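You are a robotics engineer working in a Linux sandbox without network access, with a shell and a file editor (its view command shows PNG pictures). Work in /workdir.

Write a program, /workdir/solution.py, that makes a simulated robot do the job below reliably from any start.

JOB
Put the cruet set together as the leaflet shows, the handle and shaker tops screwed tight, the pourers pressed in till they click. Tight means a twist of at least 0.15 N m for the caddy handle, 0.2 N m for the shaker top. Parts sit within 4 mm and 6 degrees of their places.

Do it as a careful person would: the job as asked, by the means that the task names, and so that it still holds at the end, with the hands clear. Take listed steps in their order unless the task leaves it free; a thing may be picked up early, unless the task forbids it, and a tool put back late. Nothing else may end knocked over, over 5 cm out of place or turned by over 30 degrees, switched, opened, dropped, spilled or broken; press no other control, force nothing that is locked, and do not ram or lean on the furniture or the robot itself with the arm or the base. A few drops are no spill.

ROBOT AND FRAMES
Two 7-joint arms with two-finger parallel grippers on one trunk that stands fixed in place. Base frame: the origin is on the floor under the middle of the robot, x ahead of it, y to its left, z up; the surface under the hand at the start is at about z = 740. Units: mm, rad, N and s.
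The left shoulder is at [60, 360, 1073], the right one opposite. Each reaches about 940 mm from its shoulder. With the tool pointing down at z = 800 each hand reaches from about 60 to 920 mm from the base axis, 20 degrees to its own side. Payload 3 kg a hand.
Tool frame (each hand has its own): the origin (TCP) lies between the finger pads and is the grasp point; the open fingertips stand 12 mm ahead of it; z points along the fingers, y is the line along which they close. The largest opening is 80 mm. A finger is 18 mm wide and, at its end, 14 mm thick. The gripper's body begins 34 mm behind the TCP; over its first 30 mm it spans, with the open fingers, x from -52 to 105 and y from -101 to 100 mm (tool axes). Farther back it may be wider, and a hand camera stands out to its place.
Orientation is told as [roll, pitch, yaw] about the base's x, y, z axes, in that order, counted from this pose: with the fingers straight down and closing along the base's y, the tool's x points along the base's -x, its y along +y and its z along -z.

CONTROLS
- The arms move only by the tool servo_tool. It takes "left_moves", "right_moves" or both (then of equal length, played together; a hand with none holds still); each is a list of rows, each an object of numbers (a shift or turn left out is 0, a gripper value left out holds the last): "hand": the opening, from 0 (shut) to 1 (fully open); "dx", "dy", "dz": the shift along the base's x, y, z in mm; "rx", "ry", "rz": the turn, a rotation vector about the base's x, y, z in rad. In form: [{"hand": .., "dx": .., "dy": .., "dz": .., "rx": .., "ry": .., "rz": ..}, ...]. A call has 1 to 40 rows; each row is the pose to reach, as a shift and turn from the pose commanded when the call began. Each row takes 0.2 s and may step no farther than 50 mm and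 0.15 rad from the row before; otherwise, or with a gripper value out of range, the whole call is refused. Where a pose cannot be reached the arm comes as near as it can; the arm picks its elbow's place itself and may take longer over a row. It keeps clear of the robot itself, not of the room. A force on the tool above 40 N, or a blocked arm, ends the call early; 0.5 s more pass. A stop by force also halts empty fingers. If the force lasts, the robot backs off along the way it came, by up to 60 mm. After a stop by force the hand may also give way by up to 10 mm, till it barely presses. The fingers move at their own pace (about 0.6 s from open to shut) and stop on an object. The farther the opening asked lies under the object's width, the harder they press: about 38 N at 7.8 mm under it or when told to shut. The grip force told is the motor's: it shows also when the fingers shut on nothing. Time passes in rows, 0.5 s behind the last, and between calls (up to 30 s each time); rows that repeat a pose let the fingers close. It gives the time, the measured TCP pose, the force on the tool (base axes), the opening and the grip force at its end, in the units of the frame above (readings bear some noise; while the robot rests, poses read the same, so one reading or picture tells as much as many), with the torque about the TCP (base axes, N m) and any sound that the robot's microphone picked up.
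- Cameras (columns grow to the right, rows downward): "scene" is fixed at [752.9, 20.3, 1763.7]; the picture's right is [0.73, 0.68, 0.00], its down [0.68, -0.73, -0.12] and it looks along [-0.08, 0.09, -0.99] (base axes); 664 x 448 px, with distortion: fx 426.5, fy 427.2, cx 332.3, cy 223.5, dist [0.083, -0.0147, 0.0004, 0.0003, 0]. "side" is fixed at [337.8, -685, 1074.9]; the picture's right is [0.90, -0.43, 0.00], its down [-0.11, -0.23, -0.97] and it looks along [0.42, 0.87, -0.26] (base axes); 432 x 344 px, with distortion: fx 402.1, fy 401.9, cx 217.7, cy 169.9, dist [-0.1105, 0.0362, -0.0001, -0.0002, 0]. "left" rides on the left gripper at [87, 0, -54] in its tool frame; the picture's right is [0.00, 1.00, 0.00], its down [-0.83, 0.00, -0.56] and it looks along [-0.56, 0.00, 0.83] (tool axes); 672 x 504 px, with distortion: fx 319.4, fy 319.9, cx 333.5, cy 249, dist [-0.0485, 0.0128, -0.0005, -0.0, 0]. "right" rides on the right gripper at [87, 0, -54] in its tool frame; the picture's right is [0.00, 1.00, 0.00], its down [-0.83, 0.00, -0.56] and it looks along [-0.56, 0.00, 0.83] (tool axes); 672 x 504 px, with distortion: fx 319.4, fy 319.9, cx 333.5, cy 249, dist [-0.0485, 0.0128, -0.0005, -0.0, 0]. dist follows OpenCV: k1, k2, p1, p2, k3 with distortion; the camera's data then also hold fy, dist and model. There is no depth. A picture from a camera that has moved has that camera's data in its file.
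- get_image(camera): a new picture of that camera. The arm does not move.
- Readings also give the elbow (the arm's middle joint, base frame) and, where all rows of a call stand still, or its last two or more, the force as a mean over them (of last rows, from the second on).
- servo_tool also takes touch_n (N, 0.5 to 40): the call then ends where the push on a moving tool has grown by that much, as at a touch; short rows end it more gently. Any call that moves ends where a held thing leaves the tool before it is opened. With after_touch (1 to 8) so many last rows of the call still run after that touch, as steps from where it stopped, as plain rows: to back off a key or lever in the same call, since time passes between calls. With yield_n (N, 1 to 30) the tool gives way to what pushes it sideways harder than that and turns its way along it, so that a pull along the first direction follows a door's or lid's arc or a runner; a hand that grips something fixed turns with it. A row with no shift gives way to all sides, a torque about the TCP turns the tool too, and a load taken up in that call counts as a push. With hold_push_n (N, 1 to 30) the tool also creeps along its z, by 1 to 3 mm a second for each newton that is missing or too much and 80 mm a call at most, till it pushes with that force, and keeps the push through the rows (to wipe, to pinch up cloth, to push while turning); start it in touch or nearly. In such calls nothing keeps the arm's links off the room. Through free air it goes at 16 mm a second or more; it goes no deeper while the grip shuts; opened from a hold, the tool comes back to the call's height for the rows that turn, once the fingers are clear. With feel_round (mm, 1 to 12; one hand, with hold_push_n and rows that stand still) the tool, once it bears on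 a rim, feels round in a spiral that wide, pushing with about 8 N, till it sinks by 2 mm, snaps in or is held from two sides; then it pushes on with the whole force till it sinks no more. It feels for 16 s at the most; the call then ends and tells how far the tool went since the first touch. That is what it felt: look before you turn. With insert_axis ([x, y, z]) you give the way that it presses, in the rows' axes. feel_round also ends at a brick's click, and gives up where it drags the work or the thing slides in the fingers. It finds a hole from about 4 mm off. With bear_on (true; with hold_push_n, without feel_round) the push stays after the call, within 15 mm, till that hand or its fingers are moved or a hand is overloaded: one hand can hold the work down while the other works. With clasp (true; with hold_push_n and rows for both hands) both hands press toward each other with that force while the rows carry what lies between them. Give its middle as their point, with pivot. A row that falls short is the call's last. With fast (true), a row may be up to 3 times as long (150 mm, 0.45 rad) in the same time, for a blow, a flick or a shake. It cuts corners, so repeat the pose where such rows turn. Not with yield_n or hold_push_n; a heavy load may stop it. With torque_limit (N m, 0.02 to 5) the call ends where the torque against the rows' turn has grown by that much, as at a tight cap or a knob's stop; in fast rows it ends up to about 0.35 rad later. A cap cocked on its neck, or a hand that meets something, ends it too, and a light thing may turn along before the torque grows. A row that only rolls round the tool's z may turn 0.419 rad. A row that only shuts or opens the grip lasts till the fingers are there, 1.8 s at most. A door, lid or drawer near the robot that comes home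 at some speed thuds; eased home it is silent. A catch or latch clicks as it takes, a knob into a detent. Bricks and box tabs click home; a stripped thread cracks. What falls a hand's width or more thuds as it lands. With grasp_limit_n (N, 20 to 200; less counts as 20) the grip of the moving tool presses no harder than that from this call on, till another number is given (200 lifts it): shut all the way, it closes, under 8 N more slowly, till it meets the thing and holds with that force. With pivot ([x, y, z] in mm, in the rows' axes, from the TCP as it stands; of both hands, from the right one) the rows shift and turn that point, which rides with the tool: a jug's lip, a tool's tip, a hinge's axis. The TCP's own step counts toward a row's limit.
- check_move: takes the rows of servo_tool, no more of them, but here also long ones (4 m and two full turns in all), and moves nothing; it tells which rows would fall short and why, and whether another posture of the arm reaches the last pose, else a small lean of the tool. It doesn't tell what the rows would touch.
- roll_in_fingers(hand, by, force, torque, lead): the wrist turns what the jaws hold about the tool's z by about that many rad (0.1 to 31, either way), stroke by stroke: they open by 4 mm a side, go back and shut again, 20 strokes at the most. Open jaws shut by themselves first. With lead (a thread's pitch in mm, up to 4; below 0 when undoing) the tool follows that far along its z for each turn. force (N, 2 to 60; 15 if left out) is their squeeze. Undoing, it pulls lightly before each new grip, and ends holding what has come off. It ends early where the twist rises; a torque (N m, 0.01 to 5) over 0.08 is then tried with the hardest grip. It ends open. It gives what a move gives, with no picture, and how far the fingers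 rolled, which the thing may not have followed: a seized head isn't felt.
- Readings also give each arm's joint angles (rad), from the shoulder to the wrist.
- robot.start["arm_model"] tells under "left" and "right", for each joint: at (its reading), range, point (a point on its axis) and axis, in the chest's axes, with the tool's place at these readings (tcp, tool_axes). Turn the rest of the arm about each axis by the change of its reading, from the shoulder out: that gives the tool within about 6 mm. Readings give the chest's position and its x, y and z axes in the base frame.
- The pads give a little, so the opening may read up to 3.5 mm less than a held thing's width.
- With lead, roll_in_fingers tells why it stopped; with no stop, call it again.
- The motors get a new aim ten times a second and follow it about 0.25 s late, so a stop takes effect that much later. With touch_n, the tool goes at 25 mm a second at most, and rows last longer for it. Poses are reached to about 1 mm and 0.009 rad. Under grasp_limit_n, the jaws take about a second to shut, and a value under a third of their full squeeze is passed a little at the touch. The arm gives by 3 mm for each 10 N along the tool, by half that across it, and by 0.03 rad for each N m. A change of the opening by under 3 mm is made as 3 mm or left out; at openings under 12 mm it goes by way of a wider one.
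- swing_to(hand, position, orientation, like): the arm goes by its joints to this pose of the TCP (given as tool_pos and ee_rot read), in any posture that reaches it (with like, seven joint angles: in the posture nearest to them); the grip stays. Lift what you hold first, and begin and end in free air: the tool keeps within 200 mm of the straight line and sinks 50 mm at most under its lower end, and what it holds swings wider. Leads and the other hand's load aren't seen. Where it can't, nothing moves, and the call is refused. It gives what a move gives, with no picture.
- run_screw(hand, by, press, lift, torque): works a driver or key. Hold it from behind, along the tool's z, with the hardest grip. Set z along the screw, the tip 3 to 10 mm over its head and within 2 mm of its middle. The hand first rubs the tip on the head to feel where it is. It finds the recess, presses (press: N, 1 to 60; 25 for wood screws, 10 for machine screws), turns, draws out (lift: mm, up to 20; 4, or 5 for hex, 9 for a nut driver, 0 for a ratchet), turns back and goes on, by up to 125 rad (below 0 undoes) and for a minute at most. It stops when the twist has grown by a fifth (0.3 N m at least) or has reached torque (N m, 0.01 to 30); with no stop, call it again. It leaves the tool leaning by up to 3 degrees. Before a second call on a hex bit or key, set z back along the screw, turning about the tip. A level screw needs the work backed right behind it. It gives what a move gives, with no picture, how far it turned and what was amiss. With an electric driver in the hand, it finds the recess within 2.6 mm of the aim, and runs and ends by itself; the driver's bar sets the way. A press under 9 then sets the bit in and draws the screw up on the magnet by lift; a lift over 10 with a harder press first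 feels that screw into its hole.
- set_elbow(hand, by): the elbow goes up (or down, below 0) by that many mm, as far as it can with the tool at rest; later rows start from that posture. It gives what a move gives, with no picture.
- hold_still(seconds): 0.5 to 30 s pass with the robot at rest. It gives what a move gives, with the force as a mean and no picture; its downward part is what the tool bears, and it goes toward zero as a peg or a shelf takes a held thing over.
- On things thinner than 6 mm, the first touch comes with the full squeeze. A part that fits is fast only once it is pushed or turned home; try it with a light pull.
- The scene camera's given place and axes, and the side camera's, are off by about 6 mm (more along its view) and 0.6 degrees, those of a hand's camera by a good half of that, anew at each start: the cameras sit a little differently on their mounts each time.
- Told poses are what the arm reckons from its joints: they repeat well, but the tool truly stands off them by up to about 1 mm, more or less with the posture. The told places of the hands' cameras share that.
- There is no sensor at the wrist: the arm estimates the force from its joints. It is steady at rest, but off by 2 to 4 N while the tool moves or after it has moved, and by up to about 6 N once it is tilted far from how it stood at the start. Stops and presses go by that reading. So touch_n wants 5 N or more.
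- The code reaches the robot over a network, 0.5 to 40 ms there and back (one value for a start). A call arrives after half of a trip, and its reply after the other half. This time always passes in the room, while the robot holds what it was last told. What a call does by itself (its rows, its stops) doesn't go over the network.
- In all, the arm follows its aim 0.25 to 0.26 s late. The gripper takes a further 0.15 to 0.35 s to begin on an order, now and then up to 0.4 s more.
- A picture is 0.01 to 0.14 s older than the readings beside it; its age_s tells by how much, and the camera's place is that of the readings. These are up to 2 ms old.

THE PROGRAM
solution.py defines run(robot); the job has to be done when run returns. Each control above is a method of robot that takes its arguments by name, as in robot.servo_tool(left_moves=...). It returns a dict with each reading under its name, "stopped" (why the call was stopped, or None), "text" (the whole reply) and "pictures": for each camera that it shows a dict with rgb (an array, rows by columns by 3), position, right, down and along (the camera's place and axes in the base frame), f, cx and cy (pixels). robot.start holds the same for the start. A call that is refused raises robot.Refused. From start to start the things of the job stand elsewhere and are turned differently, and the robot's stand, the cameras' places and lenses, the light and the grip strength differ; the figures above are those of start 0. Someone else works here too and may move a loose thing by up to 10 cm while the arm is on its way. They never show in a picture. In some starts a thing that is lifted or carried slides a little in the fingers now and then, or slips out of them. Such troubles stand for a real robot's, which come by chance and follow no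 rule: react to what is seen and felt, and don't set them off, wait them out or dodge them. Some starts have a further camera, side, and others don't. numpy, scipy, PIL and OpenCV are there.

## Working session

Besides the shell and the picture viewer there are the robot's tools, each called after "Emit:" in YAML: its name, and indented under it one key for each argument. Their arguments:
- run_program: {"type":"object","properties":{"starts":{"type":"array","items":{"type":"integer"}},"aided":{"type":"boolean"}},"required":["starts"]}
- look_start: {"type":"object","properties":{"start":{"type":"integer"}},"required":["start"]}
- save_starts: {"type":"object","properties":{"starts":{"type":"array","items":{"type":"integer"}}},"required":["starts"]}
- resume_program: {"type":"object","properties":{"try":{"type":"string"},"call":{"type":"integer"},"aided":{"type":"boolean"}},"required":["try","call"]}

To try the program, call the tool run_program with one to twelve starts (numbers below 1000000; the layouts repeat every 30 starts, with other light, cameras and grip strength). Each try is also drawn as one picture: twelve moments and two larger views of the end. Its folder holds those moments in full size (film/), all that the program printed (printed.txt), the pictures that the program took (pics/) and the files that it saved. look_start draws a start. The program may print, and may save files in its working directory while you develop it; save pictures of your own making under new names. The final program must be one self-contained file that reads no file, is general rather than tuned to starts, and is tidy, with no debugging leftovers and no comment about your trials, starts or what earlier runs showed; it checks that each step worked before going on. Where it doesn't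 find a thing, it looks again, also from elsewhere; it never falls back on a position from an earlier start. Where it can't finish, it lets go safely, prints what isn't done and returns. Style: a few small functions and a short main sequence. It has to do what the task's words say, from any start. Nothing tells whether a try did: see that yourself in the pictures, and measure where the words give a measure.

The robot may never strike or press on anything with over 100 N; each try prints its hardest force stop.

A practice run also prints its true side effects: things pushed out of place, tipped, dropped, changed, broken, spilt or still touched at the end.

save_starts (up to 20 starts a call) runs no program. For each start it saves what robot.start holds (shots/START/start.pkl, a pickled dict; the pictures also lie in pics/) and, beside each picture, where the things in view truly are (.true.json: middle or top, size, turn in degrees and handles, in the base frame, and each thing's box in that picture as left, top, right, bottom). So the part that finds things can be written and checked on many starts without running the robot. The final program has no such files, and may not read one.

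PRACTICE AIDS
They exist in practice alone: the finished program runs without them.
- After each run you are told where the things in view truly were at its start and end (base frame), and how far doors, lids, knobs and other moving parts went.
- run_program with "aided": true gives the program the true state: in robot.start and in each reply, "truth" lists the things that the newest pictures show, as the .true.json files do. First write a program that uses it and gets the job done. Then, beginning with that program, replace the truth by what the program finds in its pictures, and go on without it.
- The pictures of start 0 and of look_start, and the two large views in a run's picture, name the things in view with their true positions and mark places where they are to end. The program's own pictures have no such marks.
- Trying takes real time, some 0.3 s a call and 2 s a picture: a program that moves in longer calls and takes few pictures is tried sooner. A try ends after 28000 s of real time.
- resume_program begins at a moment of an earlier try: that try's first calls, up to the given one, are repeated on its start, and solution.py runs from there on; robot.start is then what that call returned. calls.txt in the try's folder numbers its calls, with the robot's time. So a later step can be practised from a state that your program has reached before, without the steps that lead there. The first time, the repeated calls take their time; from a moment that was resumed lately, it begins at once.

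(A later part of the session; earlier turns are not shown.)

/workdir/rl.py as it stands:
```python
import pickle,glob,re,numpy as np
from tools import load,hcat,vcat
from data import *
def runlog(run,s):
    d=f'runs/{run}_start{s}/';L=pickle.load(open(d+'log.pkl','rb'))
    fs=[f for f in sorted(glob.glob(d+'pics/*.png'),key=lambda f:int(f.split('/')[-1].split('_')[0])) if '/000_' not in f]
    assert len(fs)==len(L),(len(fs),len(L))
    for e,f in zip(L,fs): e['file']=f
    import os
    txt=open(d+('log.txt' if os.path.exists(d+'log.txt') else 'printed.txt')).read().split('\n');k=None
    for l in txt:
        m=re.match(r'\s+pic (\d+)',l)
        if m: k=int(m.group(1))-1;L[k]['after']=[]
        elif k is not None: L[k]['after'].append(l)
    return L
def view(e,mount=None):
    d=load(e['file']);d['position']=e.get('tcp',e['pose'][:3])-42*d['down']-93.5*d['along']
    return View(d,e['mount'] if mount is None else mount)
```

Emit:
run_program:
  starts: [16,17,19,26,27,28,29,31,33,35,37,40]
  aided: true

```text
start 16: the program ran to its end; ended at 1717 s after 1052 calls; force stops 0; side effects: none; picture: runs/026_start16/film.png
truly, at the start (base frame, mm): caddy base middle [664.0, 19.0, 774.0], turned -165.0 degrees; gallery plate middle [703.0, 298.0, 759.0], turned -81.0 degrees; oil bottle middle [819.0, -157.0, 806.0], turned 93.0 degrees; vinegar bottle middle [825.0, -257.0, 806.0], turned 93.0 degrees; shaker jar middle [744.0, -161.0, 790.0], turned 93.0 degrees; shaker jar middle [750.0, -261.0, 790.0], turned 93.0 degrees; caddy handle middle [826.0, 210.0, 804.0], turned 99.0 degrees; pourer middle [802.0, 360.0, 775.0], turned 99.0 degrees; pourer middle [815.0, 286.0, 775.0], turned 99.0 degrees; shaker top middle [673.0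, -165.0, 754.0], turned 93.0 degrees; shaker top middle [679.0, -265.0, 754.0], turned 93.0 degrees; grey caddy tray middle [732.0, 278.0, 750.0], turned -81.0 degrees; grey bottle tray middle [749.0, -211.0, 747.0], turned -87.0 degrees
truly, at the end (base frame, mm): caddy base middle [496.0, 65.0, 774.0], turned -140.0 degrees; gallery plate middle [496.0, 64.0, 794.0], turned -50.0 degrees; oil bottle middle [500.0, 120.0, 817.0], turned 150.0 degrees; vinegar bottle middle [490.0, 10.0, 817.0], turned -33.0 degrees; shaker jar middle [551.0, 60.0, 801.0], turned 44.0 degrees; shaker jar middle [441.0, 71.0, 801.0], turned -147.0 degrees; caddy handle middle [496.0, 65.0, 857.0], turned 86.0 degrees; pourer middle [490.0, 10.0, 892.0], turned 134.0 degrees; pourer middle [500.0, 119.0, 892.0], turned -20.0 degrees; shaker top middle [551.0, 60.0, 844.0], turned -162.0 degrees; shaker top middle [441.0, 71.0, 844.0], turned 32.0 degrees
Trouble: the handle slipped in the fingers
Trouble: the top of the first jar is not where it was
Trouble: the pourer of the oil bottle slipped in the fingers
The cruet set is assembled.

start 17: the program ran to its end; ended at 1619 s after 987 calls; force stops 0; side effects: none; picture: runs/026_start17/film.png
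truly, at the start (base frame, mm): caddy base middle [628.0, 55.0, 774.0], turned 5.0 degrees; gallery plate middle [660.0, 340.0, 759.0], turned -90.0 degrees; oil bottle middle [759.0, -136.0, 806.0], turned 88.0 degrees; vinegar bottle middle [755.0, -236.0, 806.0], turned 88.0 degrees; shaker jar middle [684.0, -133.0, 790.0], turned 88.0 degrees; shaker jar middle [680.0, -233.0, 790.0], turned 88.0 degrees; caddy handle middle [767.0, 233.0, 804.0], turned 90.0 degrees; pourer middle [768.0, 385.0, 775.0], turned 90.0 degrees; pourer middle [768.0, 310.0, 775.0], turned 90.0 degrees; shaker top middle [613.0, -130.0, 754.0], turned 88.0 degrees; shaker top middle [609.0, -230.0, 754.0], turned 88.0 degrees; grey bottle tray middle [684.0, -183.0, 747.0], turned -92.0 degrees; grey caddy tray middle [685.0, 315.0, 750.0], turned -90.0 degrees; cruet leaflet middle [926.0, -3.0, 873.0], turned -91.0 degrees
truly, at the end (base frame, mm): caddy base middle [436.0, 94.0, 774.0], turned -49.0 degrees; gallery plate middle [436.0, 95.0, 794.0], turned -49.0 degrees; oil bottle middle [440.0, 150.0, 817.0], turned 145.0 degrees; vinegar bottle middle [433.0, 39.0, 817.0], turned -38.0 degrees; shaker jar middle [491.0, 92.0, 801.0], turned 35.0 degrees; shaker jar middle [381.0, 99.0, 801.0], turned -133.0 degrees; caddy handle middle [436.0, 94.0, 857.0], turned 103.0 degrees; pourer middle [433.0, 39.0, 892.0], turned 122.0 degrees; pourer middle [440.0, 150.0, 892.0], turned 99.0 degrees; shaker top middle [491.0, 92.0, 844.0], turned -132.0 degrees; shaker top middle [381.0, 99.0, 844.0], turned 46.0 degrees; grey caddy tray middle [686.0, 319.0, 750.0], turned -91.0 degrees
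Trouble: the gallery plate slipped in the fingers
Trouble: the first jar slipped in the fingers
The cruet set is assembled.

start 19: the program ran to its end; ended at 1915 s after 1147 calls; force stops 0; side effects: none; picture: runs/026_start19/film.png
truly, at the start (base frame, mm): caddy base middle [734.0, 44.0, 774.0], turned 76.0 degrees; gallery plate middle [707.0, 343.0, 759.0], turned -97.0 degrees; oil bottle middle [812.0, -182.0, 806.0], turned 96.0 degrees; vinegar bottle middle [823.0, -281.0, 806.0], turned 96.0 degrees; shaker jar middle [738.0, -190.0, 790.0], turned 96.0 degrees; shaker jar middle [749.0, -289.0, 790.0], turned 96.0 degrees; caddy handle middle [801.0, 224.0, 804.0], turned 83.0 degrees; pourer middle [820.0, 375.0, 775.0], turned 83.0 degrees; pourer middle [811.0, 301.0, 775.0], turned 83.0 degrees; shaker top middle [667.0, -198.0, 754.0], turned 96.0 degrees; shaker top middle [678.0, -297.0, 754.0], turned 96.0 degrees; grey bottle tray middle [745.0, -240.0, 747.0], turned -84.0 degrees; grey caddy tray middle [729.0, 315.0, 750.0], turned -97.0 degrees
truly, at the end (base frame, mm): caddy base middle [513.0, 46.0, 774.0], turned 30.0 degrees; gallery plate middle [512.0, 45.0, 794.0], turned -60.0 degrees; oil bottle middle [526.0, 98.0, 817.0], turned 142.0 degrees; vinegar bottle middle [498.0, -9.0, 817.0], turned 138.0 degrees; shaker jar middle [566.0, 32.0, 801.0], turned 5.0 degrees; shaker jar middle [459.0, 61.0, 801.0], turned -142.0 degrees; caddy handle middle [513.0, 46.0, 857.0], turned 84.0 degrees; pourer middle [498.0, -9.0, 892.0], turned -1.0 degrees; pourer middle [526.0, 98.0, 892.0], turned 80.0 degrees; shaker top middle [566.0, 32.0, 844.0], turned -176.0 degrees; shaker top middle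 [459.0, 61.0, 844.0], turned 157.0 degrees
Trouble: the base is not where it was
Trouble: the base slipped in the fingers
Trouble: the top of the second jar slipped in the fingers
Trouble: the vinegar bottle slipped in the fingers
Trouble: the pourer of the vinegar bottle slipped in the fingers
Trouble: the pourer of the vinegar bottle is not where it was
The cruet set is assembled.

start 26: the program ran to its end; ended at 2486 s after 1691 calls; force stops 1, the hardest at 40 N; side effects: none; picture: runs/026_start26/film.png
truly, at the start (base frame, mm): caddy base middle [623.0, 73.0, 774.0], turned -83.0 degrees; gallery plate middle [612.0, 356.0, 759.0], turned -90.0 degrees; oil bottle middle [716.0, -132.0, 806.0], turned 88.0 degrees; vinegar bottle middle [713.0, -232.0, 806.0], turned 88.0 degrees; shaker jar middle [641.0, -129.0, 790.0], turned 88.0 degrees; shaker jar middle [638.0, -229.0, 790.0], turned 88.0 degrees; caddy handle middle [719.0, 249.0, 804.0], turned 90.0 degrees; pourer middle [720.0, 401.0, 775.0], turned 90.0 degrees; pourer middle [720.0, 326.0, 775.0], turned 90.0 degrees; shaker top middle [570.0, -127.0, 754.0], turned 88.0 degrees; shaker top middle [567.0, -227.0, 754.0], turned 88.0 degrees; grey bottle tray middle [641.0, -179.0, 747.0], turned -92.0 degrees; grey caddy tray middle [637.0, 331.0, 750.0], turned -90.0 degrees; tea towel middle [790.0, -449.0, 763.0], its own corners [[923.0, -362.0, 762.0], [906.0, -446.0, 741.0], [693.0, -486.0, 741.0], [813.0, -422.0, 785.0]], 24% lying open
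truly, at the end (base frame, mm): caddy base middle [387.0, 103.0, 774.0], turned -112.0 degrees; gallery plate middle [387.0, 103.0, 794.0], turned -23.0 degrees; oil bottle middle [716.0, -132.0, 806.0], turned 88.0 degrees; vinegar bottle middle [713.0, -232.0, 806.0], turned 88.0 degrees; shaker jar middle [438.0, 125.0, 801.0], turned 143.0 degrees; shaker jar middle [335.0, 82.0, 801.0], turned -39.0 degrees; caddy handle middle [387.0, 103.0, 857.0], turned 117.0 degrees; pourer middle [720.0, 401.0, 775.0], turned 90.0 degrees; pourer middle [720.0, 326.0, 775.0], turned 90.0 degrees; shaker top middle [376.0, -175.0, 749.0], turned 147.0 degrees; shaker top middle [567.0, -227.0, 754.0], turned 88.0 degrees; grey caddy tray middle [637.0, 331.0, 750.0], turned -90.0 degrees
Trouble: the top of the first jar slipped in the fingers
Trouble: the top of the first jar does not go into its place
Trouble: the top of the first jar does not go into its place
Trouble: the top of the first jar does not go into its place
Trouble: the top of the first jar does not go into its place
Trouble: the top of the first jar does not go into its place
Trouble: the top of the first jar does not go into its place
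Trouble: the top of the first jar does not go into its place
Trouble: the top of the first jar does not go into its place
Trouble: the top of the first jar does not go into its place
Trouble: the top of the first jar does not go into its place
Trouble: the top of the first jar does not go into its place
Not done: top of the first jar, top of the second jar, oil bottle, vinegar bottle, pourer of the oil bottle, pourer of the vinegar bottle

start 27: the program ran to its end; ended at 1621 s after 828 calls; force stops 0; side effects: none; picture: runs/026_start27/film.png
truly, at the start (base frame, mm): caddy base middle [801.0, 126.0, 774.0], turned 108.0 degrees; gallery plate middle [753.0, 406.0, 759.0], turned -90.0 degrees; oil bottle middle [852.0, -56.0, 806.0], turned 92.0 degrees; vinegar bottle middle [855.0, -156.0, 806.0], turned 92.0 degrees; shaker jar middle [777.0, -58.0, 790.0], turned 92.0 degrees; shaker jar middle [780.0, -158.0, 790.0], turned 92.0 degrees; caddy handle middle [861.0, 300.0, 804.0], turned 90.0 degrees; pourer middle [861.0, 452.0, 775.0], turned 90.0 degrees; pourer middle [861.0, 377.0, 775.0], turned 90.0 degrees; shaker top middle [706.0, -60.0, 754.0], turned 92.0 degrees; shaker top middle [709.0, -160.0, 754.0], turned 92.0 degrees; grey bottle tray middle [781.0, -108.0, 747.0], turned -88.0 degrees; grey caddy tray middle [778.0, 381.0, 750.0], turned -90.0 degrees
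truly, at the end (base frame, mm): caddy base middle [530.0, 158.0, 774.0], turned 125.0 degrees; gallery plate middle [529.0, 158.0, 794.0], turned -55.0 degrees; oil bottle middle [852.0, -56.0, 806.0], turned 92.0 degrees; vinegar bottle middle [855.0, -156.0, 806.0], turned 92.0 degrees; shaker jar middle [583.0, 148.0, 801.0], turned 113.0 degrees; shaker jar middle [517.0, -121.0, 759.0], turned 27.0 degrees; caddy handle middle [530.0, 158.0, 857.0], turned 112.0 degrees; pourer middle [861.0, 452.0, 775.0], turned 90.0 degrees; pourer middle [861.0, 377.0, 775.0], turned 90.0 degrees; shaker top middle [707.0, -60.0, 754.0], turned 92.0 degrees; shaker top middle [709.0, -160.0, 754.0], turned 92.0 degrees
Trouble: the second jar slipped in the fingers
Trouble: the second jar does not lie as it was laid
Trouble: the second jar does not lie as it was laid
Trouble: the second jar does not lie as it was laid
Trouble: the second jar does not lie as it was laid
Trouble: the second jar does not lie as it was laid
Trouble: the second jar does not lie as it was laid
Trouble: the second jar does not lie as it was laid
Trouble: the second jar does not lie as it was laid
Trouble: the second jar does not lie as it was laid
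Trouble: the second jar does not lie as it was laid
Trouble: the second jar does not lie as it was laid
Not done: second jar, top of the first jar, top of the second jar, oil bottle, vinegar bottle, pourer of the oil bottle, pourer of the vinegar bottle

start 28: the program ran to its end; ended at 1515 s after 948 calls; force stops 0; side effects: none; picture: runs/026_start28/film.png
truly, at the start (base frame, mm): caddy base middle [541.0, 11.0, 774.0], turned -4.0 degrees; gallery plate middle [613.0, 322.0, 759.0], turned -98.0 degrees; oil bottle middle [709.0, -173.0, 806.0], turned 89.0 degrees; vinegar bottle middle [707.0, -273.0, 806.0], turned 89.0 degrees; shaker jar middle [634.0, -172.0, 790.0], turned 89.0 degrees; shaker jar middle [632.0, -272.0, 790.0], turned 89.0 degrees; caddy handle middle [705.0, 201.0, 804.0], turned 82.0 degrees; pourer middle [726.0, 352.0, 775.0], turned 82.0 degrees; pourer middle [716.0, 277.0, 775.0], turned 82.0 degrees; shaker top middle [563.0, -170.0, 754.0], turned 89.0 degrees; shaker top middle [561.0, -270.0, 754.0], turned 89.0 degrees; grey bottle tray middle [635.0, -222.0, 747.0], turned -91.0 degrees; grey caddy tray middle [635.0, 294.0, 750.0], turned -98.0 degrees; tea towel middle [790.0, -499.0, 763.0], its own corners [[923.0, -412.0, 762.0], [906.0, -496.0, 741.0], [693.0, -536.0, 741.0], [814.0, -472.0, 785.0]], 24% lying open
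truly, at the end (base frame, mm): caddy base middle [391.0, 60.0, 774.0], turned -29.0 degrees; gallery plate middle [391.0, 60.0, 794.0], turned -28.0 degrees; oil bottle middle [375.0, 114.0, 817.0], turned 157.0 degrees; vinegar bottle middle [406.0, 7.0, 817.0], turned 43.0 degrees; shaker jar middle [444.0, 76.0, 801.0], turned 34.0 degrees; shaker jar middle [337.0, 44.0, 801.0], turned -116.0 degrees; caddy handle middle [391.0, 60.0, 857.0], turned 104.0 degrees; pourer middle [406.0, 7.0, 892.0], turned 59.0 degrees; pourer middle [375.0, 114.0, 892.0], turned 36.0 degrees; shaker top middle [444.0, 76.0, 844.0], turned -145.0 degrees; shaker top middle [337.0, 44.0, 844.0], turned 158.0 degrees; grey caddy tray middle [635.0, 294.0, 750.0], turned -98.0 degrees; grey bottle tray middle [635.0, -222.0, 747.0], turned -91.0 degrees
Trouble: the handle slipped in the fingers
Trouble: the top of the second jar slipped in the fingers
The cruet set is assembled.

start 29: the program ran to its end; ended at 1392 s after 871 calls; force stops 0; side effects: none; picture: runs/026_start29/film.png
truly, at the start (base frame, mm): caddy base middle [658.0, 6.0, 774.0], turned 14.0 degrees; gallery plate middle [611.0, 301.0, 759.0], turned -97.0 degrees; oil bottle middle [718.0, -187.0, 806.0], turned 87.0 degrees; vinegar bottle middle [712.0, -287.0, 806.0], turned 87.0 degrees; shaker jar middle [643.0, -182.0, 790.0], turned 87.0 degrees; shaker jar middle [637.0, -282.0, 790.0], turned 87.0 degrees; caddy handle middle [704.0, 181.0, 804.0], turned 83.0 degrees; pourer middle [724.0, 332.0, 775.0], turned 83.0 degrees; pourer middle [714.0, 258.0, 775.0], turned 83.0 degrees; shaker top middle [573.0, -178.0, 754.0], turned 87.0 degrees; shaker top middle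 [567.0, -278.0, 754.0], turned 87.0 degrees; grey caddy tray middle [633.0, 273.0, 750.0], turned -97.0 degrees; grey bottle tray middle [642.0, -232.0, 747.0], turned -93.0 degrees
truly, at the end (base frame, mm): caddy base middle [391.0, 43.0, 774.0], turned 61.0 degrees; gallery plate middle [391.0, 43.0, 794.0], turned -29.0 degrees; oil bottle middle [375.0, 95.0, 817.0], turned 154.0 degrees; vinegar bottle middle [405.0, -10.0, 817.0], turned 39.0 degrees; shaker jar middle [444.0, 59.0, 801.0], turned 53.0 degrees; shaker jar middle [338.0, 28.0, 801.0], turned -117.0 degrees; caddy handle middle [391.0, 43.0, 857.0], turned 86.0 degrees; pourer middle [405.0, -10.0, 892.0], turned 58.0 degrees; pourer middle [375.0, 95.0, 892.0], turned 37.0 degrees; shaker top middle [444.0, 59.0, 844.0], turned -132.0 degrees; shaker top middle [338.0, 28.0, 844.0], turned 67.0 degrees; grey caddy tray middle [632.0, 273.0, 750.0], turned -97.0 degrees; grey bottle tray middle [642.0, -232.0, 747.0], turned -93.0 degrees
The cruet set is assembled.

start 31: the program ran to its end; ended at 1429 s after 892 calls; force stops 0; side effects: none; picture: runs/026_start31/film.png
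truly, at the start (base frame, mm): caddy base middle [791.0, 91.0, 774.0], turned -84.0 degrees; gallery plate middle [708.0, 363.0, 759.0], turned -103.0 degrees; oil bottle middle [802.0, -130.0, 806.0], turned 98.0 degrees; vinegar bottle middle [816.0, -229.0, 806.0], turned 98.0 degrees; shaker jar middle [728.0, -140.0, 790.0], turned 98.0 degrees; shaker jar middle [742.0, -239.0, 790.0], turned 98.0 degrees; caddy handle middle [788.0, 235.0, 804.0], turned 77.0 degrees; pourer middle [824.0, 383.0, 775.0], turned 77.0 degrees; pourer middle [807.0, 310.0, 775.0], turned 77.0 degrees; shaker top middle [657.0, -151.0, 754.0], turned 98.0 degrees; shaker top middle [671.0, -250.0, 754.0], turned 98.0 degrees; grey caddy tray middle [727.0, 333.0, 750.0], turned -103.0 degrees; grey bottle tray middle [737.0, -190.0, 747.0], turned -82.0 degrees; cruet leaflet middle [1001.0, 69.0, 873.0], turned -89.0 degrees
truly, at the end (base frame, mm): caddy base middle [493.0, 96.0, 774.0], turned -135.0 degrees; gallery plate middle [493.0, 95.0, 794.0], turned -46.0 degrees; oil bottle middle [493.0, 151.0, 817.0], turned 156.0 degrees; vinegar bottle middle [492.0, 39.0, 817.0], turned 41.0 degrees; shaker jar middle [548.0, 96.0, 801.0], turned 40.0 degrees; shaker jar middle [438.0, 97.0, 801.0], turned -163.0 degrees; caddy handle middle [493.0, 96.0, 857.0], turned 95.0 degrees; pourer middle [492.0, 39.0, 892.0], turned 31.0 degrees; pourer middle [493.0, 151.0, 892.0], turned 19.0 degrees; shaker top middle [548.0, 96.0, 844.0], turned -128.0 degrees; shaker top middle [438.0, 97.0, 844.0], turned 16.0 degrees
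The cruet set is assembled.

start 33: the program ran to its end; ended at 1394 s after 877 calls; force stops 0; side effects: none; picture: runs/026_start33/film.png
truly, at the start (base frame, mm): caddy base middle [556.0, -14.0, 774.0], turned 53.0 degrees; gallery plate middle [600.0, 257.0, 759.0], turned -94.0 degrees; oil bottle middle [717.0, -224.0, 806.0], turned 89.0 degrees; vinegar bottle middle [715.0, -324.0, 806.0], turned 89.0 degrees; shaker jar middle [642.0, -222.0, 790.0], turned 89.0 degrees; shaker jar middle [640.0, -322.0, 790.0], turned 89.0 degrees; caddy handle middle [700.0, 143.0, 804.0], turned 86.0 degrees; pourer middle [711.0, 295.0, 775.0], turned 86.0 degrees; pourer middle [706.0, 220.0, 775.0], turned 86.0 degrees; shaker top middle [571.0, -221.0, 754.0], turned 89.0 degrees; shaker top middle [569.0, -321.0, 754.0], turned 89.0 degrees; grey caddy tray middle [624.0, 231.0, 750.0], turned -94.0 degrees; grey bottle tray middle [643.0, -272.0, 747.0], turned -91.0 degrees; cruet leaflet middle [891.0, -18.0, 873.0], turned -87.0 degrees
truly, at the end (base frame, mm): caddy base middle [444.0, -61.0, 774.0], turned 49.0 degrees; gallery plate middle [444.0, -60.0, 794.0], turned -41.0 degrees; oil bottle middle [440.0, -5.0, 817.0], turned 145.0 degrees; vinegar bottle middle [447.0, -116.0, 817.0], turned 30.0 degrees; shaker jar middle [499.0, -56.0, 801.0], turned 52.0 degrees; shaker jar middle [388.0, -64.0, 801.0], turned 156.0 degrees; caddy handle middle [444.0, -61.0, 857.0], turned 97.0 degrees; pourer middle [447.0, -116.0, 892.0], turned 48.0 degrees; pourer middle [440.0, -5.0, 892.0], turned 25.0 degrees; shaker top middle [499.0, -56.0, 844.0], turned -128.0 degrees; shaker top middle [388.0, -64.0, 844.0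], turned -24.0 degrees; grey bottle tray middle [643.0, -272.0, 747.0], turned -91.0 degrees; grey caddy tray middle [623.0, 231.0, 750.0], turned -94.0 degrees
The cruet set is assembled.

start 35: the program ran to its end; ended at 1375 s after 866 calls; force stops 0; side effects: none; picture: runs/026_start35/film.png
truly, at the start (base frame, mm): caddy base middle [632.0, 88.0, 774.0], turned -178.0 degrees; gallery plate middle [606.0, 370.0, 759.0], turned -85.0 degrees; oil bottle middle [719.0, -106.0, 806.0], turned 91.0 degrees; vinegar bottle middle [721.0, -206.0, 806.0], turned 91.0 degrees; shaker jar middle [644.0, -107.0, 790.0], turned 91.0 degrees; shaker jar middle [646.0, -207.0, 790.0], turned 91.0 degrees; caddy handle middle [722.0, 272.0, 804.0], turned 95.0 degrees; pourer middle [710.0, 424.0, 775.0], turned 95.0 degrees; pourer middle [716.0, 349.0, 775.0], turned 95.0 degrees; shaker top middle [573.0, -108.0, 754.0], turned 91.0 degrees; shaker top middle [575.0, -208.0, 754.0], turned 91.0 degrees; grey caddy tray middle [633.0, 347.0, 750.0], turned -85.0 degrees; grey bottle tray middle [647.0, -157.0, 747.0], turned -89.0 degrees
truly, at the end (base frame, mm): caddy base middle [392.0, 123.0, 774.0], turned 157.0 degrees; gallery plate middle [392.0, 123.0, 794.0], turned -22.0 degrees; oil bottle middle [371.0, 173.0, 817.0], turned 171.0 degrees; vinegar bottle middle [413.0, 72.0, 817.0], turned 57.0 degrees; shaker jar middle [443.0, 145.0, 801.0], turned 56.0 degrees; shaker jar middle [341.0, 102.0, 801.0], turned -112.0 degrees; caddy handle middle [392.0, 123.0, 857.0], turned 120.0 degrees; pourer middle [413.0, 72.0, 892.0], turned 74.0 degrees; pourer middle [371.0, 173.0, 892.0], turned 96.0 degrees; shaker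 top middle [443.0, 145.0, 844.0], turned -122.0 degrees; shaker top middle [341.0, 102.0, 844.0], turned 72.0 degrees; grey caddy tray middle [633.0, 347.0, 750.0], turned -85.0 degrees
The cruet set is assembled.

start 37: the program ran to its end; ended at 1421 s after 896 calls; force stops 0; side effects: none; picture: runs/026_start37/film.png
truly, at the start (base frame, mm): caddy base middle [693.0, 115.0, 774.0], turned 3.0 degrees; gallery plate middle [701.0, 394.0, 759.0], turned -84.0 degrees; oil bottle middle [814.0, -52.0, 806.0], turned 95.0 degrees; vinegar bottle middle [823.0, -152.0, 806.0], turned 95.0 degrees; shaker jar middle [739.0, -59.0, 790.0], turned 95.0 degrees; shaker jar middle [749.0, -159.0, 790.0], turned 95.0 degrees; caddy handle middle [818.0, 298.0, 804.0], turned 96.0 degrees; pourer middle [804.0, 450.0, 775.0], turned 96.0 degrees; pourer middle [812.0, 375.0, 775.0], turned 96.0 degrees; shaker top middle [669.0, -66.0, 754.0], turned 95.0 degrees; shaker top middle [678.0, -166.0, 754.0], turned 95.0 degrees; grey caddy tray middle [728.0, 372.0, 750.0], turned -84.0 degrees; grey bottle tray middle [746.0, -109.0, 747.0], turned -85.0 degrees
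truly, at the end (base frame, mm): caddy base middle [501.0, 148.0, 774.0], turned -63.0 degrees; gallery plate middle [501.0, 148.0, 794.0], turned -64.0 degrees; oil bottle middle [518.0, 201.0, 817.0], turned 153.0 degrees; vinegar bottle middle [483.0, 94.0, 817.0], turned -30.0 degrees; shaker jar middle [553.0, 131.0, 801.0], turned -2.0 degrees; shaker jar middle [449.0, 166.0, 801.0], turned -164.0 degrees; caddy handle middle [501.0, 148.0, 857.0], turned 98.0 degrees; pourer middle [483.0, 94.0, 892.0], turned 121.0 degrees; pourer middle [518.0, 201.0, 892.0], turned 143.0 degrees; shaker top middle [553.0, 131.0, 844.0], turned 178.0 degrees; shaker top middle [449.0, 166.0, 844.0], turned 21.0 degrees
The cruet set is assembled.

start 40: the program ran to its end; ended at 1405 s after 888 calls; force stops 0; side effects: none; picture: runs/026_start40/film.png
truly, at the start (base frame, mm): caddy base middle [645.0, 55.0, 774.0], turned -82.0 degrees; gallery plate middle [644.0, 362.0, 759.0], turned -81.0 degrees; oil bottle middle [753.0, -135.0, 806.0], turned 97.0 degrees; vinegar bottle middle [765.0, -235.0, 806.0], turned 97.0 degrees; shaker jar middle [679.0, -144.0, 790.0], turned 97.0 degrees; shaker jar middle [691.0, -244.0, 790.0], turned 97.0 degrees; caddy handle middle [767.0, 273.0, 804.0], turned 99.0 degrees; pourer middle [744.0, 423.0, 775.0], turned 99.0 degrees; pourer middle [756.0, 349.0, 775.0], turned 99.0 degrees; shaker top middle [608.0, -153.0, 754.0], turned 97.0 degrees; shaker top middle [620.0, -252.0, 754.0], turned 97.0 degrees; grey caddy tray middle [673.0, 341.0, 750.0], turned -81.0 degrees; grey bottle tray middle [687.0, -194.0, 747.0], turned -83.0 degrees
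truly, at the end (base frame, mm): caddy base middle [439.0, 88.0, 774.0], turned -129.0 degrees; gallery plate middle [439.0, 87.0, 794.0], turned -39.0 degrees; oil bottle middle [433.0, 142.0, 817.0], turned 166.0 degrees; vinegar bottle middle [444.0, 33.0, 817.0], turned 40.0 degrees; shaker jar middle [494.0, 94.0, 801.0], turned 58.0 degrees; shaker jar middle [384.0, 82.0, 801.0], turned -124.0 degrees; caddy handle middle [439.0, 88.0, 857.0], turned 126.0 degrees; pourer middle [444.0, 33.0, 892.0], turned 65.0 degrees; pourer middle [433.0, 142.0, 892.0], turned 88.0 degrees; shaker top middle [494.0, 94.0, 844.0], turned -122.0 degrees; shaker top middle [384.0, 82.0, 844.0], turned 55.0 degrees; grey caddy tray middle [673.0, 341.0, 750.0], turned -81.0 degrees
The cruet set is assembled.
```

```bash
cd /workdir; grep -n "TROUBLE\|DROP\|sighted second jar\|T second jar\|grasp second" runs/026_start27/log.txt | cut -c1-200 | sed -n 1,60p; grep -n "TROUBLE\|DROP\|sighted top of the first\|T top of the first\|grasp top" runs/026_start26/log.txt | cut -c1-200 | sed -n 1,30p; python3 t12.py 026 16 17 19 28 29 31 33 35 37 40
```

```text
58: sighted second jar 130 0.56 [777.91 -58.33 745.  ] [0. 0. 1.]
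60:     T second jar err [ 0.91 -0.33  0.  ] true [777.0, -58.0, 790.0] yaw 92.0 tilt 0
262: sighted second jar 6 0.53 [ 780.18 -157.91  745.  ] [0. 0. 1.]
298:     T second jar err [0.18 0.09 0.  ] true [780.0, -158.0, 790.0] yaw 92.0 tilt 0
302: sighted second jar 6 0.56 [ 781.62 -158.51  745.  ] [0. 0. 1.]
307:     T second jar err [ 1.62 -0.51  0.  ] true [780.0, -158.0, 790.0] yaw 92.0 tilt 0
310:     T second jar err [1.28 0.37 0.  ] true [780.0, -158.0, 790.0] yaw 92.0 tilt 0
313:     T second jar err [0.96 0.25 0.  ] true [780.0, -158.0, 790.0] yaw 92.0 tilt 0
316:     T second jar err [1.18 0.28 0.  ] true [780.0, -158.0, 790.0] yaw 92.0 tilt 0
317: grasp second jar 596.9 [ 781.2 -157.2  820.6   -0.    -0.     0. ] 37.5 38.1
319:DROP second jar [641.4  -67.3  843.7   -0.01  -0.     1.45]
320:TROUBLE the second jar slipped in the fingers
328:     T second jar err [ 56.96 -31.93  77.7 ] true [584.0, -35.0, 759.0] yaw 3.0 tilt 90
347: sighted second jar 130 0.48 [586.17 -80.45 760.54] [-0.05  1.   -0.01]
348:     T second jar err [-0.04 -0.51  0.88] true [584.0, -35.0, 759.0] yaw 3.0 tilt 90
351:     T second jar err [ 0.03 -1.05 -0.16] true [584.0, -35.0, 759.0] yaw 3.0 tilt 90
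354:     T second jar err [ 0.23  0.02 -1.99] true [584.0, -35.0, 759.0] yaw 3.0 tilt 90
357:     T second jar err [ 0.37 -0.28 -0.52] true [584.0, -35.0, 759.0] yaw 3.0 tilt 90
358: grasp second jar 676.7 [583.3  -13.8  759.9    0.01   0.     1.62] 37.0 37.9
375: sighted second jar 70 0.47 [498.65 -92.05 762.06] [ 0.5  -0.87 -0.04]
376:     T second jar err [  6.03 -11.05   1.27] true [515.0, -120.0, 759.0] yaw 28.0 tilt 90
377:TROUBLE the second jar does not lie as it was laid
385:     T second jar err [  6.03 -11.05   1.27] true [515.0, -120.0, 759.0] yaw 28.0 tilt 90
400: sighted second jar 130 0.43 [499.21 -91.72 761.88] [ 0.49 -0.87 -0.04]
401:     T second jar err [  6.44 -10.79   0.86] true [515.0, -120.0, 759.0] yaw 28.0 tilt 90
404:     T second jar err [  6.23 -11.06  -0.7 ] true [515.0, -120.0, 759.0] yaw 28.0 tilt 90
407:     T second jar err [  6.24 -10.84  -1.49] true [515.0, -120.0, 759.0] yaw 28.0 tilt 90
410:     T second jar err [  6.16 -10.8   -0.48] true [515.0, -120.0, 759.0] yaw 28.0 tilt 90
411: grasp second jar 768.0 [ 531.   -149.1   758.9     0.      0.     -1.05] 37.0 38.1
428: sighted second jar 70 0.51 [499.16 -91.72 758.28] [ 0.47 -0.88  0.  ]
429:     T second jar err [ 1.24  1.53 -0.64] true [519.0, -133.0, 759.0] yaw -151.0 tilt 90
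430:TROUBLE the second jar does not lie as it was laid
438:     T second jar err [ 1.24  1.53 -0.64] true [519.0, -133.0, 759.0] yaw -151.0 tilt 90
453: sighted second jar 130 0.42 [496.64 -93.03 760.52] [ 0.52 -0.85 -0.03]
454:     T second jar err [0.97 1.51 0.38] true [519.0, -133.0, 759.0] yaw -151.0 tilt 90
457:     T second jar err [ 0.03  0.81 -2.21] true [519.0, -133.0, 759.0] yaw -151.0 tilt 90
460:     T second jar err [ 0.97 -0.68 -2.25] true [519.0, -133.0, 759.0] yaw -151.0 tilt 90
463:     T second jar err [ 0.99 -0.21 -1.53] true [519.0, -133.0, 759.0] yaw -151.0 tilt 90
464: grasp second jar 864.6 [ 529.8  -152.5   758.9     0.     -0.     -1.03] 37.0 37.5
481: sighted second jar 70 0.48 [497.96 -94.37 762.09] [ 0.52 -0.85 -0.04]
482:     T second jar err [  5.28 -10.82   1.38] true [516.0, -122.0, 759.0] yaw 29.0 tilt 90
483:TROUBLE the second jar does not lie as it was laid
491:     T second jar err [  5.28 -10.82   1.38] true [516.0, -122.0, 759.0] yaw 29.0 tilt 90
506: sighted second jar 130 0.41 [499.38 -93.96 761.31] [ 0.51 -0.86 -0.03]
507:     T second jar err [  6.24 -10.69   0.87] true [516.0, -122.0, 759.0] yaw 29.0 tilt 90
510:     T second jar err [  6.21 -11.19  -1.28] true [516.0, -122.0, 759.0] yaw 29.0 tilt 90
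513:     T second jar err [  6.82 -11.26  -2.55] true [516.0, -122.0, 759.0] yaw 29.0 tilt 90
516:     T second jar err [  6.37 -11.11  -1.45] true [516.0, -122.0, 759.0] yaw 29.0 tilt 90
517: grasp second jar 961.8 [ 532.3  -152.    759.8     0.      0.     -1.04] 37.2 38.0
534: sighted second jar 70 0.52 [493.81 -95.4  758.57] [ 0.46 -0.89 -0.  ]
535:     T second jar err [ 0.59  0.69 -0.49] true [514.0, -136.0, 759.0] yaw -152.0 tilt 90
536:TROUBLE the second jar does not lie as it was laid
544:     T second jar err [ 0.59  0.69 -0.49] true [514.0, -136.0, 759.0] yaw -152.0 tilt 90
559: sighted second jar 130 0.45 [495.9  -93.34 756.83] [ 0.42 -0.91  0.03]
560:     T second jar err [ 0.98  1.93 -0.82] true [514.0, -136.0, 759.0] yaw -152.0 tilt 90
563:     T second jar err [-0.13 -0.55 -3.11] true [514.0, -136.0, 759.0] yaw -152.0 tilt 90
566:     T second jar err [-0.32 -0.53 -2.34] true [514.0, -136.0, 759.0] yaw -152.0 tilt 90
569:     T second jar err [ 0.18 -0.94 -2.47] true [514.0, -136.0, 759.0] yaw -152.0 tilt 90
570: grasp second jar 1055.2 [ 523.9  -155.3   758.2     0.      0.     -1.14] 37.0 38.0
587: sighted second jar 70 0.48 [498.21 -93.72 761.6 ] [ 0.46 -0.88 -0.05]
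34: sighted top of the first jar 300 0.85 [ 570.56 -124.62  745.  ] [0. 0. 1.]
41:     T top of the first jar err [0.56 2.38 0.  ] true [570.0, -127.0, 754.0] yaw 88.0 tilt 0
48: sighted top of the first jar 6 0.82 [ 568.83 -124.91  745.  ] [0. 0. 1.]
261: sighted top of the first jar 6 0.84 [ 570.27 -126.78  745.  ] [0. 0. 1.]
336:     T top of the first jar err [0.27 0.22 0.  ] true [570.0, -127.0, 754.0] yaw 88.0 tilt 0
340: sighted top of the first jar 6 0.78 [ 570.54 -127.73  745.  ] [0. 0. 1.]
343:     T top of the first jar err [ 0.54 -0.73  0.  ] true [570.0, -127.0, 754.0] yaw 88.0 tilt 0
346:     T top of the first jar err [-0.04  0.    0.  ] true [570.0, -127.0, 754.0] yaw 88.0 tilt 0
349:     T top of the first jar err [ 0.17 -0.06  0.  ] true [570.0, -127.0, 754.0] yaw 88.0 tilt 0
352:     T top of the first jar err [ 0.29 -0.07  0.  ] true [570.0, -127.0, 754.0] yaw 88.0 tilt 0
353: grasp top of the first jar 685.7 [ 570.5 -126.9  760.2    0.     0.     0. ] 37.2 24.5
355:DROP top of the first jar [528.5  -45.8  783.4   -0.     0.     0.49]
356:TROUBLE the top of the first jar slipped in the fingers
365:     T top of the first jar err [ 24.04 -47.01  64.  ] true [504.0, 1.0, 749.0] yaw -75.0 tilt 180
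380: sighted top of the first jar 130 0.73 [504.33  -0.19 745.  ] [0. 0. 1.]
381:     T top of the first jar err [ 0.33 -1.19  5.  ] true [504.0, 1.0, 749.0] yaw -75.0 tilt 180
384:     T top of the first jar err [-0.86  0.13  5.  ] true [504.0, 1.0, 749.0] yaw -75.0 tilt 180
387:     T top of the first jar err [-1.54  0.27  5.  ] true [504.0, 1.0, 749.0] yaw -75.0 tilt 180
390:     T top of the first jar err [-1.97  0.32  5.  ] true [504.0, 1.0, 749.0] yaw -75.0 tilt 180
391: grasp top of the first jar 761.6 [502.6   1.2 760.3  -0.   -0.    0. ] 36.2 24.9
395:     T top of the first jar err [-0.94 -1.94 -0.17] true [439.0, 124.0, 879.0] yaw -23.0 tilt 180
401:     T top of the first jar err [-1.51 -1.4   0.01] true [440.0, 124.0, 858.0] yaw -23.0 tilt 180
407:     T top of the first jar err [-1.15 -1.72  0.21] true [439.0, 124.0, 858.0] yaw -23.0 tilt 180
413:     T top of the first jar err [-1.85 -1.99  0.05] true [440.0, 123.0, 858.0] yaw -23.0 tilt 180
419:     T top of the first jar err [-1.95 -1.37  0.48] true [441.0, 124.0, 857.0] yaw -23.0 tilt 179
425:     T top of the first jar err [-1.71 -1.89  0.9 ] true [439.0, 124.0, 857.0] yaw -23.0 tilt 179
431:     T top of the first jar err [-1.44 -1.27  1.04] true [441.0, 122.0, 857.0] yaw -23.0 tilt 179
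437:     T top of the first jar err [-1.4  -1.13  0.54] true [440.0, 125.0, 857.0] yaw -23.0 tilt 179
443:     T top of the first jar err [-1.24 -1.38  0.55] true [439.0, 122.0, 857.0] yaw -23.0 tilt 179
447:TROUBLE the top of the first jar does not go into its place

16 handle:
16 handle: 0(0) [9N 172]171(0) [9N 172]343(0) [9N 172]515(0) [9N 171]686(0) [9N 172]859(0) [9N 172]1029(1) [9N 172]1202(-1) [9N 171]1374(0) [9N 172]1546(0) [9N 172]1716(1) [9N 171]1888(0) [9N 172]2059(0) [9N 103]2166(-4) [9N 0]2168(-2) [9N 17]2169(1) [12N -0]2168(-1) [12N 1]2168(-6) [12N 28]2177(9) [12N 28]2178(6)
16 top of the first j:
16 top of the first j: 0(0) [9N 63]58(5) [9N 63]120(1) [9N 63]183(0) [9N 63]243(3) [9N 63]305(2) [9N 63]367(1) [9N 63]429(1) [9N 63]492(0) [9N 47]532(7) [22N 13]540(4) [22N 2]540(1) [22N 29]540(27) [22N 29]540(29)
16 top of the second : 0(0) 154(104) [9N 64]216(1) [9N 63]277(2) [9N 62]339(1) [9N 63]398(4) [9N 63]460(1) [9N 63]522(1) [9N 63]582(3) [9N 63]643(2) [9N 48]675(15) [22N 22]692(5) [22N 5]694(1) [22N 28]695(27) [22N 29]695(24)
17 handle: 0(0) [9N 172]172(0) [9N 171]343(0) [9N 171]515(0) [9N 172]687(0) [9N 171]858(0) [9N 171]1029(0) [9N 172]1201(0) [9N 172]1373(0) [9N 172]1545(0) [9N 172]1716(0) [9N 172]1888(0) [9N 171]2059(0) [9N 113]2167(3) [9N 6]2171(1) [12N 5]2171(-1) [12N 5]2172(-2) [12N 28]2173(7) [12N 28]2174(8)
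17 top of the first j: 0(0) [9N 63]60(3) [9N 63]121(2) [9N 62]179(5) [9N 63]241(1) [9N 63]301(4) [9N 62]361(3) [9N 62]422(0) [9N 63]484(1) [9N 50]526(8) [22N 12]539(-1) [22N 3]539(-2) [22N 28]539(18) [22N 28]539(27)
17 top of the second : 0(0) 192(100) [9N 63]252(4) [9N 63]313(2) [9N 63]375(1) [9N 63]437(1) [9N 63]500(1) [9N 63]562(1) [9N 63]624(1) [9N 62]685(1) [9N 39]716(8) [22N 13]727(1) [22N 7]727(4) [22N 28]727(22) [22N 28]734(21)
19 handle: 0(0) [9N 171]171(1) [9N 171]339(4) [9N 172]511(0) [9N 172]683(0) [9N 172]852(3) [9N 172]1023(0) [9N 172]1193(2) [9N 172]1365(0) [9N 172]1537(0) [9N 172]1707(2) [9N 172]1878(1) [9N 172]2049(1) [9N 134]2172(0) [9N 8]2178(1) [12N 9]2180(-1) [12N 6]2180(-2) [12N 28]2182(4) [12N 28]2183(5)
19 top of the first j: 0(0) [9N 63]56(7) [9N 63]118(1) [9N 63]179(2) [9N 63]240(2) [9N 63]303(1) [9N 63]364(1) [9N 63]427(1) [9N 63]489(1) [9N 47]530(6) [22N 28]541(14) [22N 15]541(6) [22N 25]541(16) [22N 29]541(21) [22N 28]540(29)
19 top of the second : 0(0)
19 top of the second : 0(0) 61(69) [9N 62]121(3) [9N 62]183(1) [9N 64]244(2) [9N 63]303(3) [9N 63]366(1) [9N 63]427(1) [9N 29]458(-1) [9N 63]520(1) [9N 62]579(4) [9N 17]586(9) [22N 21]590(7) [22N 3]593(1) [22N 28]602(19) [22N 28]601(27)
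28 handle:
28 handle: 0(0) [9N 172]171(0) [9N 172]343(0) [9N 172]515(0) [9N 172]687(0) [9N 172]858(1) [9N 172]1030(0) [9N 172]1202(0) [9N 172]1373(0) [9N 172]1545(0) [9N 172]1716(0) [9N 172]1886(2) [9N 172]2058(0) [9N 109]2166(-4) [9N 14]2179(-4) [9N 7]2180(-1) [12N 7]2180(0) [12N 4]2180(-3) [12N 28]2180(3) [12N 28]2182(4)
28 top of the first j: 0(0) [9N 63]60(3) [9N 63]119(4) [9N 63]179(3) [9N 62]240(2) [9N 63]302(1) [9N 62]364(1) [9N 63]426(1) [9N 63]489(0) [9N 48]528(10) [22N 15]539(3) [22N 28]539(17) [22N 4]539(4) [22N 29]540(24) [22N 29]539(30)
28 top of the second : 0(0)
28 top of the second : 0(0) 93(77) [9N 63]155(1) [9N 63]217(1) [9N 63]277(2) [9N 63]340(1) [9N 64]401(2) [9N 63]463(1) [9N 63]525(1) [9N 63]587(1) [9N 25]610(1) [9N 23]612(21) [22N 8]624(-3) [22N 6]625(0) [22N 28]627(17) [22N 29]627(27)
29 handle: 0(0) [9N 172]167(6) [9N 172]339(0) [9N 172]510(0) [9N 172]682(0) [9N 172]852(2) [9N 172]1023(0) [9N 172]1195(0) [9N 172]1365(1) [9N 172]1537(0) [9N 172]1708(1) [9N 172]1879(0) [9N 172]2050(0) [9N 115]2167(-2) [9N 11]2177(-4) [12N 2]2180(-2) [12N 3]2191(-6) [12N 28]2196(0) [12N 28]2196(1)
29 top of the first j: 0(0) [9N 63]68(-3) [9N 62]128(2) [9N 63]188(3) [9N 63]250(1) [9N 63]312(1) [9N 63]374(1) [9N 63]436(0) [9N 63]497(1) [9N 48]528(17) [22N 10]537(1) [22N 24]540(11) [22N 29]545(20) [22N 28]546(25)
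29 top of the second : 0(0) 174(100) [9N 63]239(-2) [9N 63]298(4) [9N 44]347(-5) [9N 63]408(1) [9N 63]469(3) [9N 63]531(1) [9N 63]592(2) [9N 63]654(1) [9N 47]700(1) [9N 20]702(18) [22N 10]709(2) [22N 10]710(0) [22N 29]710(17) [22N 29]710(28)
31 handle: 0(0) [9N 172]172(0) [9N 172]343(1) [9N 172]516(-1) [9N 109]624(2) [9N 172]796(0) [9N 172]964(3) [9N 172]1136(0) [9N 172]1307(0) [9N 166]1472(1) [9N 172]1642(2) [9N 172]1814(0) [9N 172]1986(0) [9N 171]2158(0) [9N 3]2160(-3) [9N 1]2163(-4) [12N 1]2164(-3) [12N 1]2166(-3) [12N 22]2180(6) [12N 28]2180(7)
31 top of the first j: 0(0) [9N 63]57(6) [9N 62]119(1) [9N 63]180(2) [9N 63]239(4) [9N 62]302(0) [9N 63]365(0) [9N 62]427(1) [9N 63]489(0) [9N 49]528(10) [22N 4]538(-6) [22N 9]540(7) [22N 29]540(27) [22N 29]540(29)
31 top of the second : 0(0) 192(90) [9N 62]246(10) [9N 63]303(6) [9N 20]326(-3) [9N 63]385(4) [9N 63]446(2) [9N 63]506(3) [9N 63]566(3) [9N 63]628(1) [9N 63]690(1) [9N 23]713(0) [22N 18]727(4) [22N 28]730(23) [22N 5]731(4) [22N 28]731(28) [22N 28]733(27)
33 handle: 0(0) [9N 171]171(0) [9N 172]343(0) [9N 172]515(0) [9N 172]687(0) [9N 172]859(0) [9N 172]1031(0) [9N 172]1203(0) [9N 172]1374(1) [9N 172]1546(0) [9N 172]1717(0) [9N 172]1888(0) [9N 172]2060(0) [9N 105]2163(-4) [9N 2]2169(-3) [9N 0]2170(0) [12N -0]2171(-1) [12N 1]2171(0) [12N 28]2172(7) [12N 28]2173(7)
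33 top of the first j: 0(0) [9N 63]58(4) [9N 63]119(2) [9N 63]181(1) [9N 62]243(1) [9N 63]305(1) [9N 63]367(1) [9N 62]430(0) [9N 63]490(2) [9N 49]530(9) [22N 15]540(5) [22N 3]540(-1) [22N 29]540(21) [22N 28]540(26)
33 top of the second : 0(0) 181(107) [9N 5]190(-5) [9N 62]250(3) [9N 63]309(4) [9N 63]369(3) [9N 62]428(3) [9N 63]488(3) [9N 64]548(3) [9N 63]606(5) [9N 62]667(2) [9N 25]691(2) [22N 29]704(11) [22N 17]708(9) [22N 29]716(19) [22N 28]716(22) [22N 18]717(14) [22N 28]720(25) [22N 28]720(26)
35 handle: 0(0) [9N 172]169(2) [9N 172]341(0) [9N 172]512(1) [9N 172]683(0) [9N 172]855(0) [9N 172]1026(1) [9N 172]1197(0) [9N 172]1368(0) [9N 172]1540(0) [9N 172]1712(0) [9N 172]1884(0) [9N 172]2055(1) [9N 124]2179(-1) [9N 9]2179(-1) [12N 5]2179(-3) [12N 5]2179(-6) [12N 28]2182(1) [12N 28]2182(1)
35 top of the first j: 0(0) [9N 63]60(2) [9N 63]120(3) [9N 63]182(1) [9N 63]242(3) [9N 62]304(1) [9N 63]364(3) [9N 63]426(1) [9N 63]488(1) [9N 47]526(9) [22N 25]537(14) [22N 4]538(3) [22N 28]538(27) [22N 29]538(21)
35 top of the second : 0(0) 183(91) [9N 63]236(9) [9N 62]296(3) [9N 63]355(4) [9N 63]416(2) [9N 63]478(1) [9N 63]539(2) [9N 63]601(1) [9N 63]661(3) [9N 48]701(8) [22N 14]713(3) [22N 9]713(2) [22N 29]713(19) [22N 28]718(20)
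37 handle: 0(0) [9N 171]171(1) [9N 172]343(1) [9N 87]429(0) [9N 172]601(0) [9N 172]773(0) [9N 172]945(0) [9N 171]1116(0) [9N 19]1135(0) [9N 172]1307(0) [9N 172]1479(0) [9N 172]1648(3) [9N 172]1820(0) [9N 171]1991(0) [9N 171]2161(2) [9N 37]2169(13) [12N 15]2170(2) [12N 0]2170(-4) [12N 28]2181(5) [12N 28]2184(7)
37 top of the first j: 0(0) [9N 63]57(7) [9N 62]118(1) [9N 63]179(2) [9N 63]242(1) [9N 63]303(2) [9N 63]365(0) [9N 63]427(1) [9N 49]477(-2) [9N 49]526(0) [9N 13]530(10) [22N 28]540(17) [22N 19]540(18) [22N 6]540(5) [22N 29]540(25) [22N 28]540(24)
37 top of the second : 0(0) 180(69) [9N 63]239(4) [9N 63]296(6) [9N 63]358(1) [9N 63]420(1) [9N 63]482(1) [9N 63]544(1) [9N 63]604(3) [9N 63]666(1) [9N 34]699(1) [9N 7]702(4) [22N 28]712(16) [22N 2]714(-3) [22N 17]714(8) [22N 28]715(25) [22N 28]715(24)
40 handle: 0(0) [9N 172]170(2) [9N 61]231(0) [9N 172]403(0) [9N 172]574(1) [9N 172]746(0) [9N 172]917(0) [9N 172]1088(1) [9N 171]1258(2) [9N 172]1430(0) [9N 172]1602(0) [9N 43]1644(0) [9N 172]1815(1) [9N 172]1986(1) [9N 171]2157(1) [9N 41]2170(14) [12N 5]2170(-3) [12N 1]2170(-4) [12N 28]2171(7) [12N 28]2173(10)
40 top of the first j: 0(0) [9N 63]56(7) [9N 63]117(2) [9N 63]178(3) [9N 63]237(3) [9N 63]300(1) [9N 62]361(1) [9N 63]423(1) [9N 63]485(1) [9N 48]529(4) [22N 3]537(-4) [22N 5]539(2) [22N 28]539(28) [22N 29]539(28)
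40 top of the second : 0(0) 181(103) [9N 63]243(1) [9N 63]304(2) [9N 63]365(2) [9N 63]427(1) [9N 62]488(2) [9N 62]549(2) [9N 63]610(2) [9N 62]670(3) [9N 48]704(15) [22N 11]713(2) [22N 10]716(5) [22N 28]716(19) [22N 29]721(23)
```

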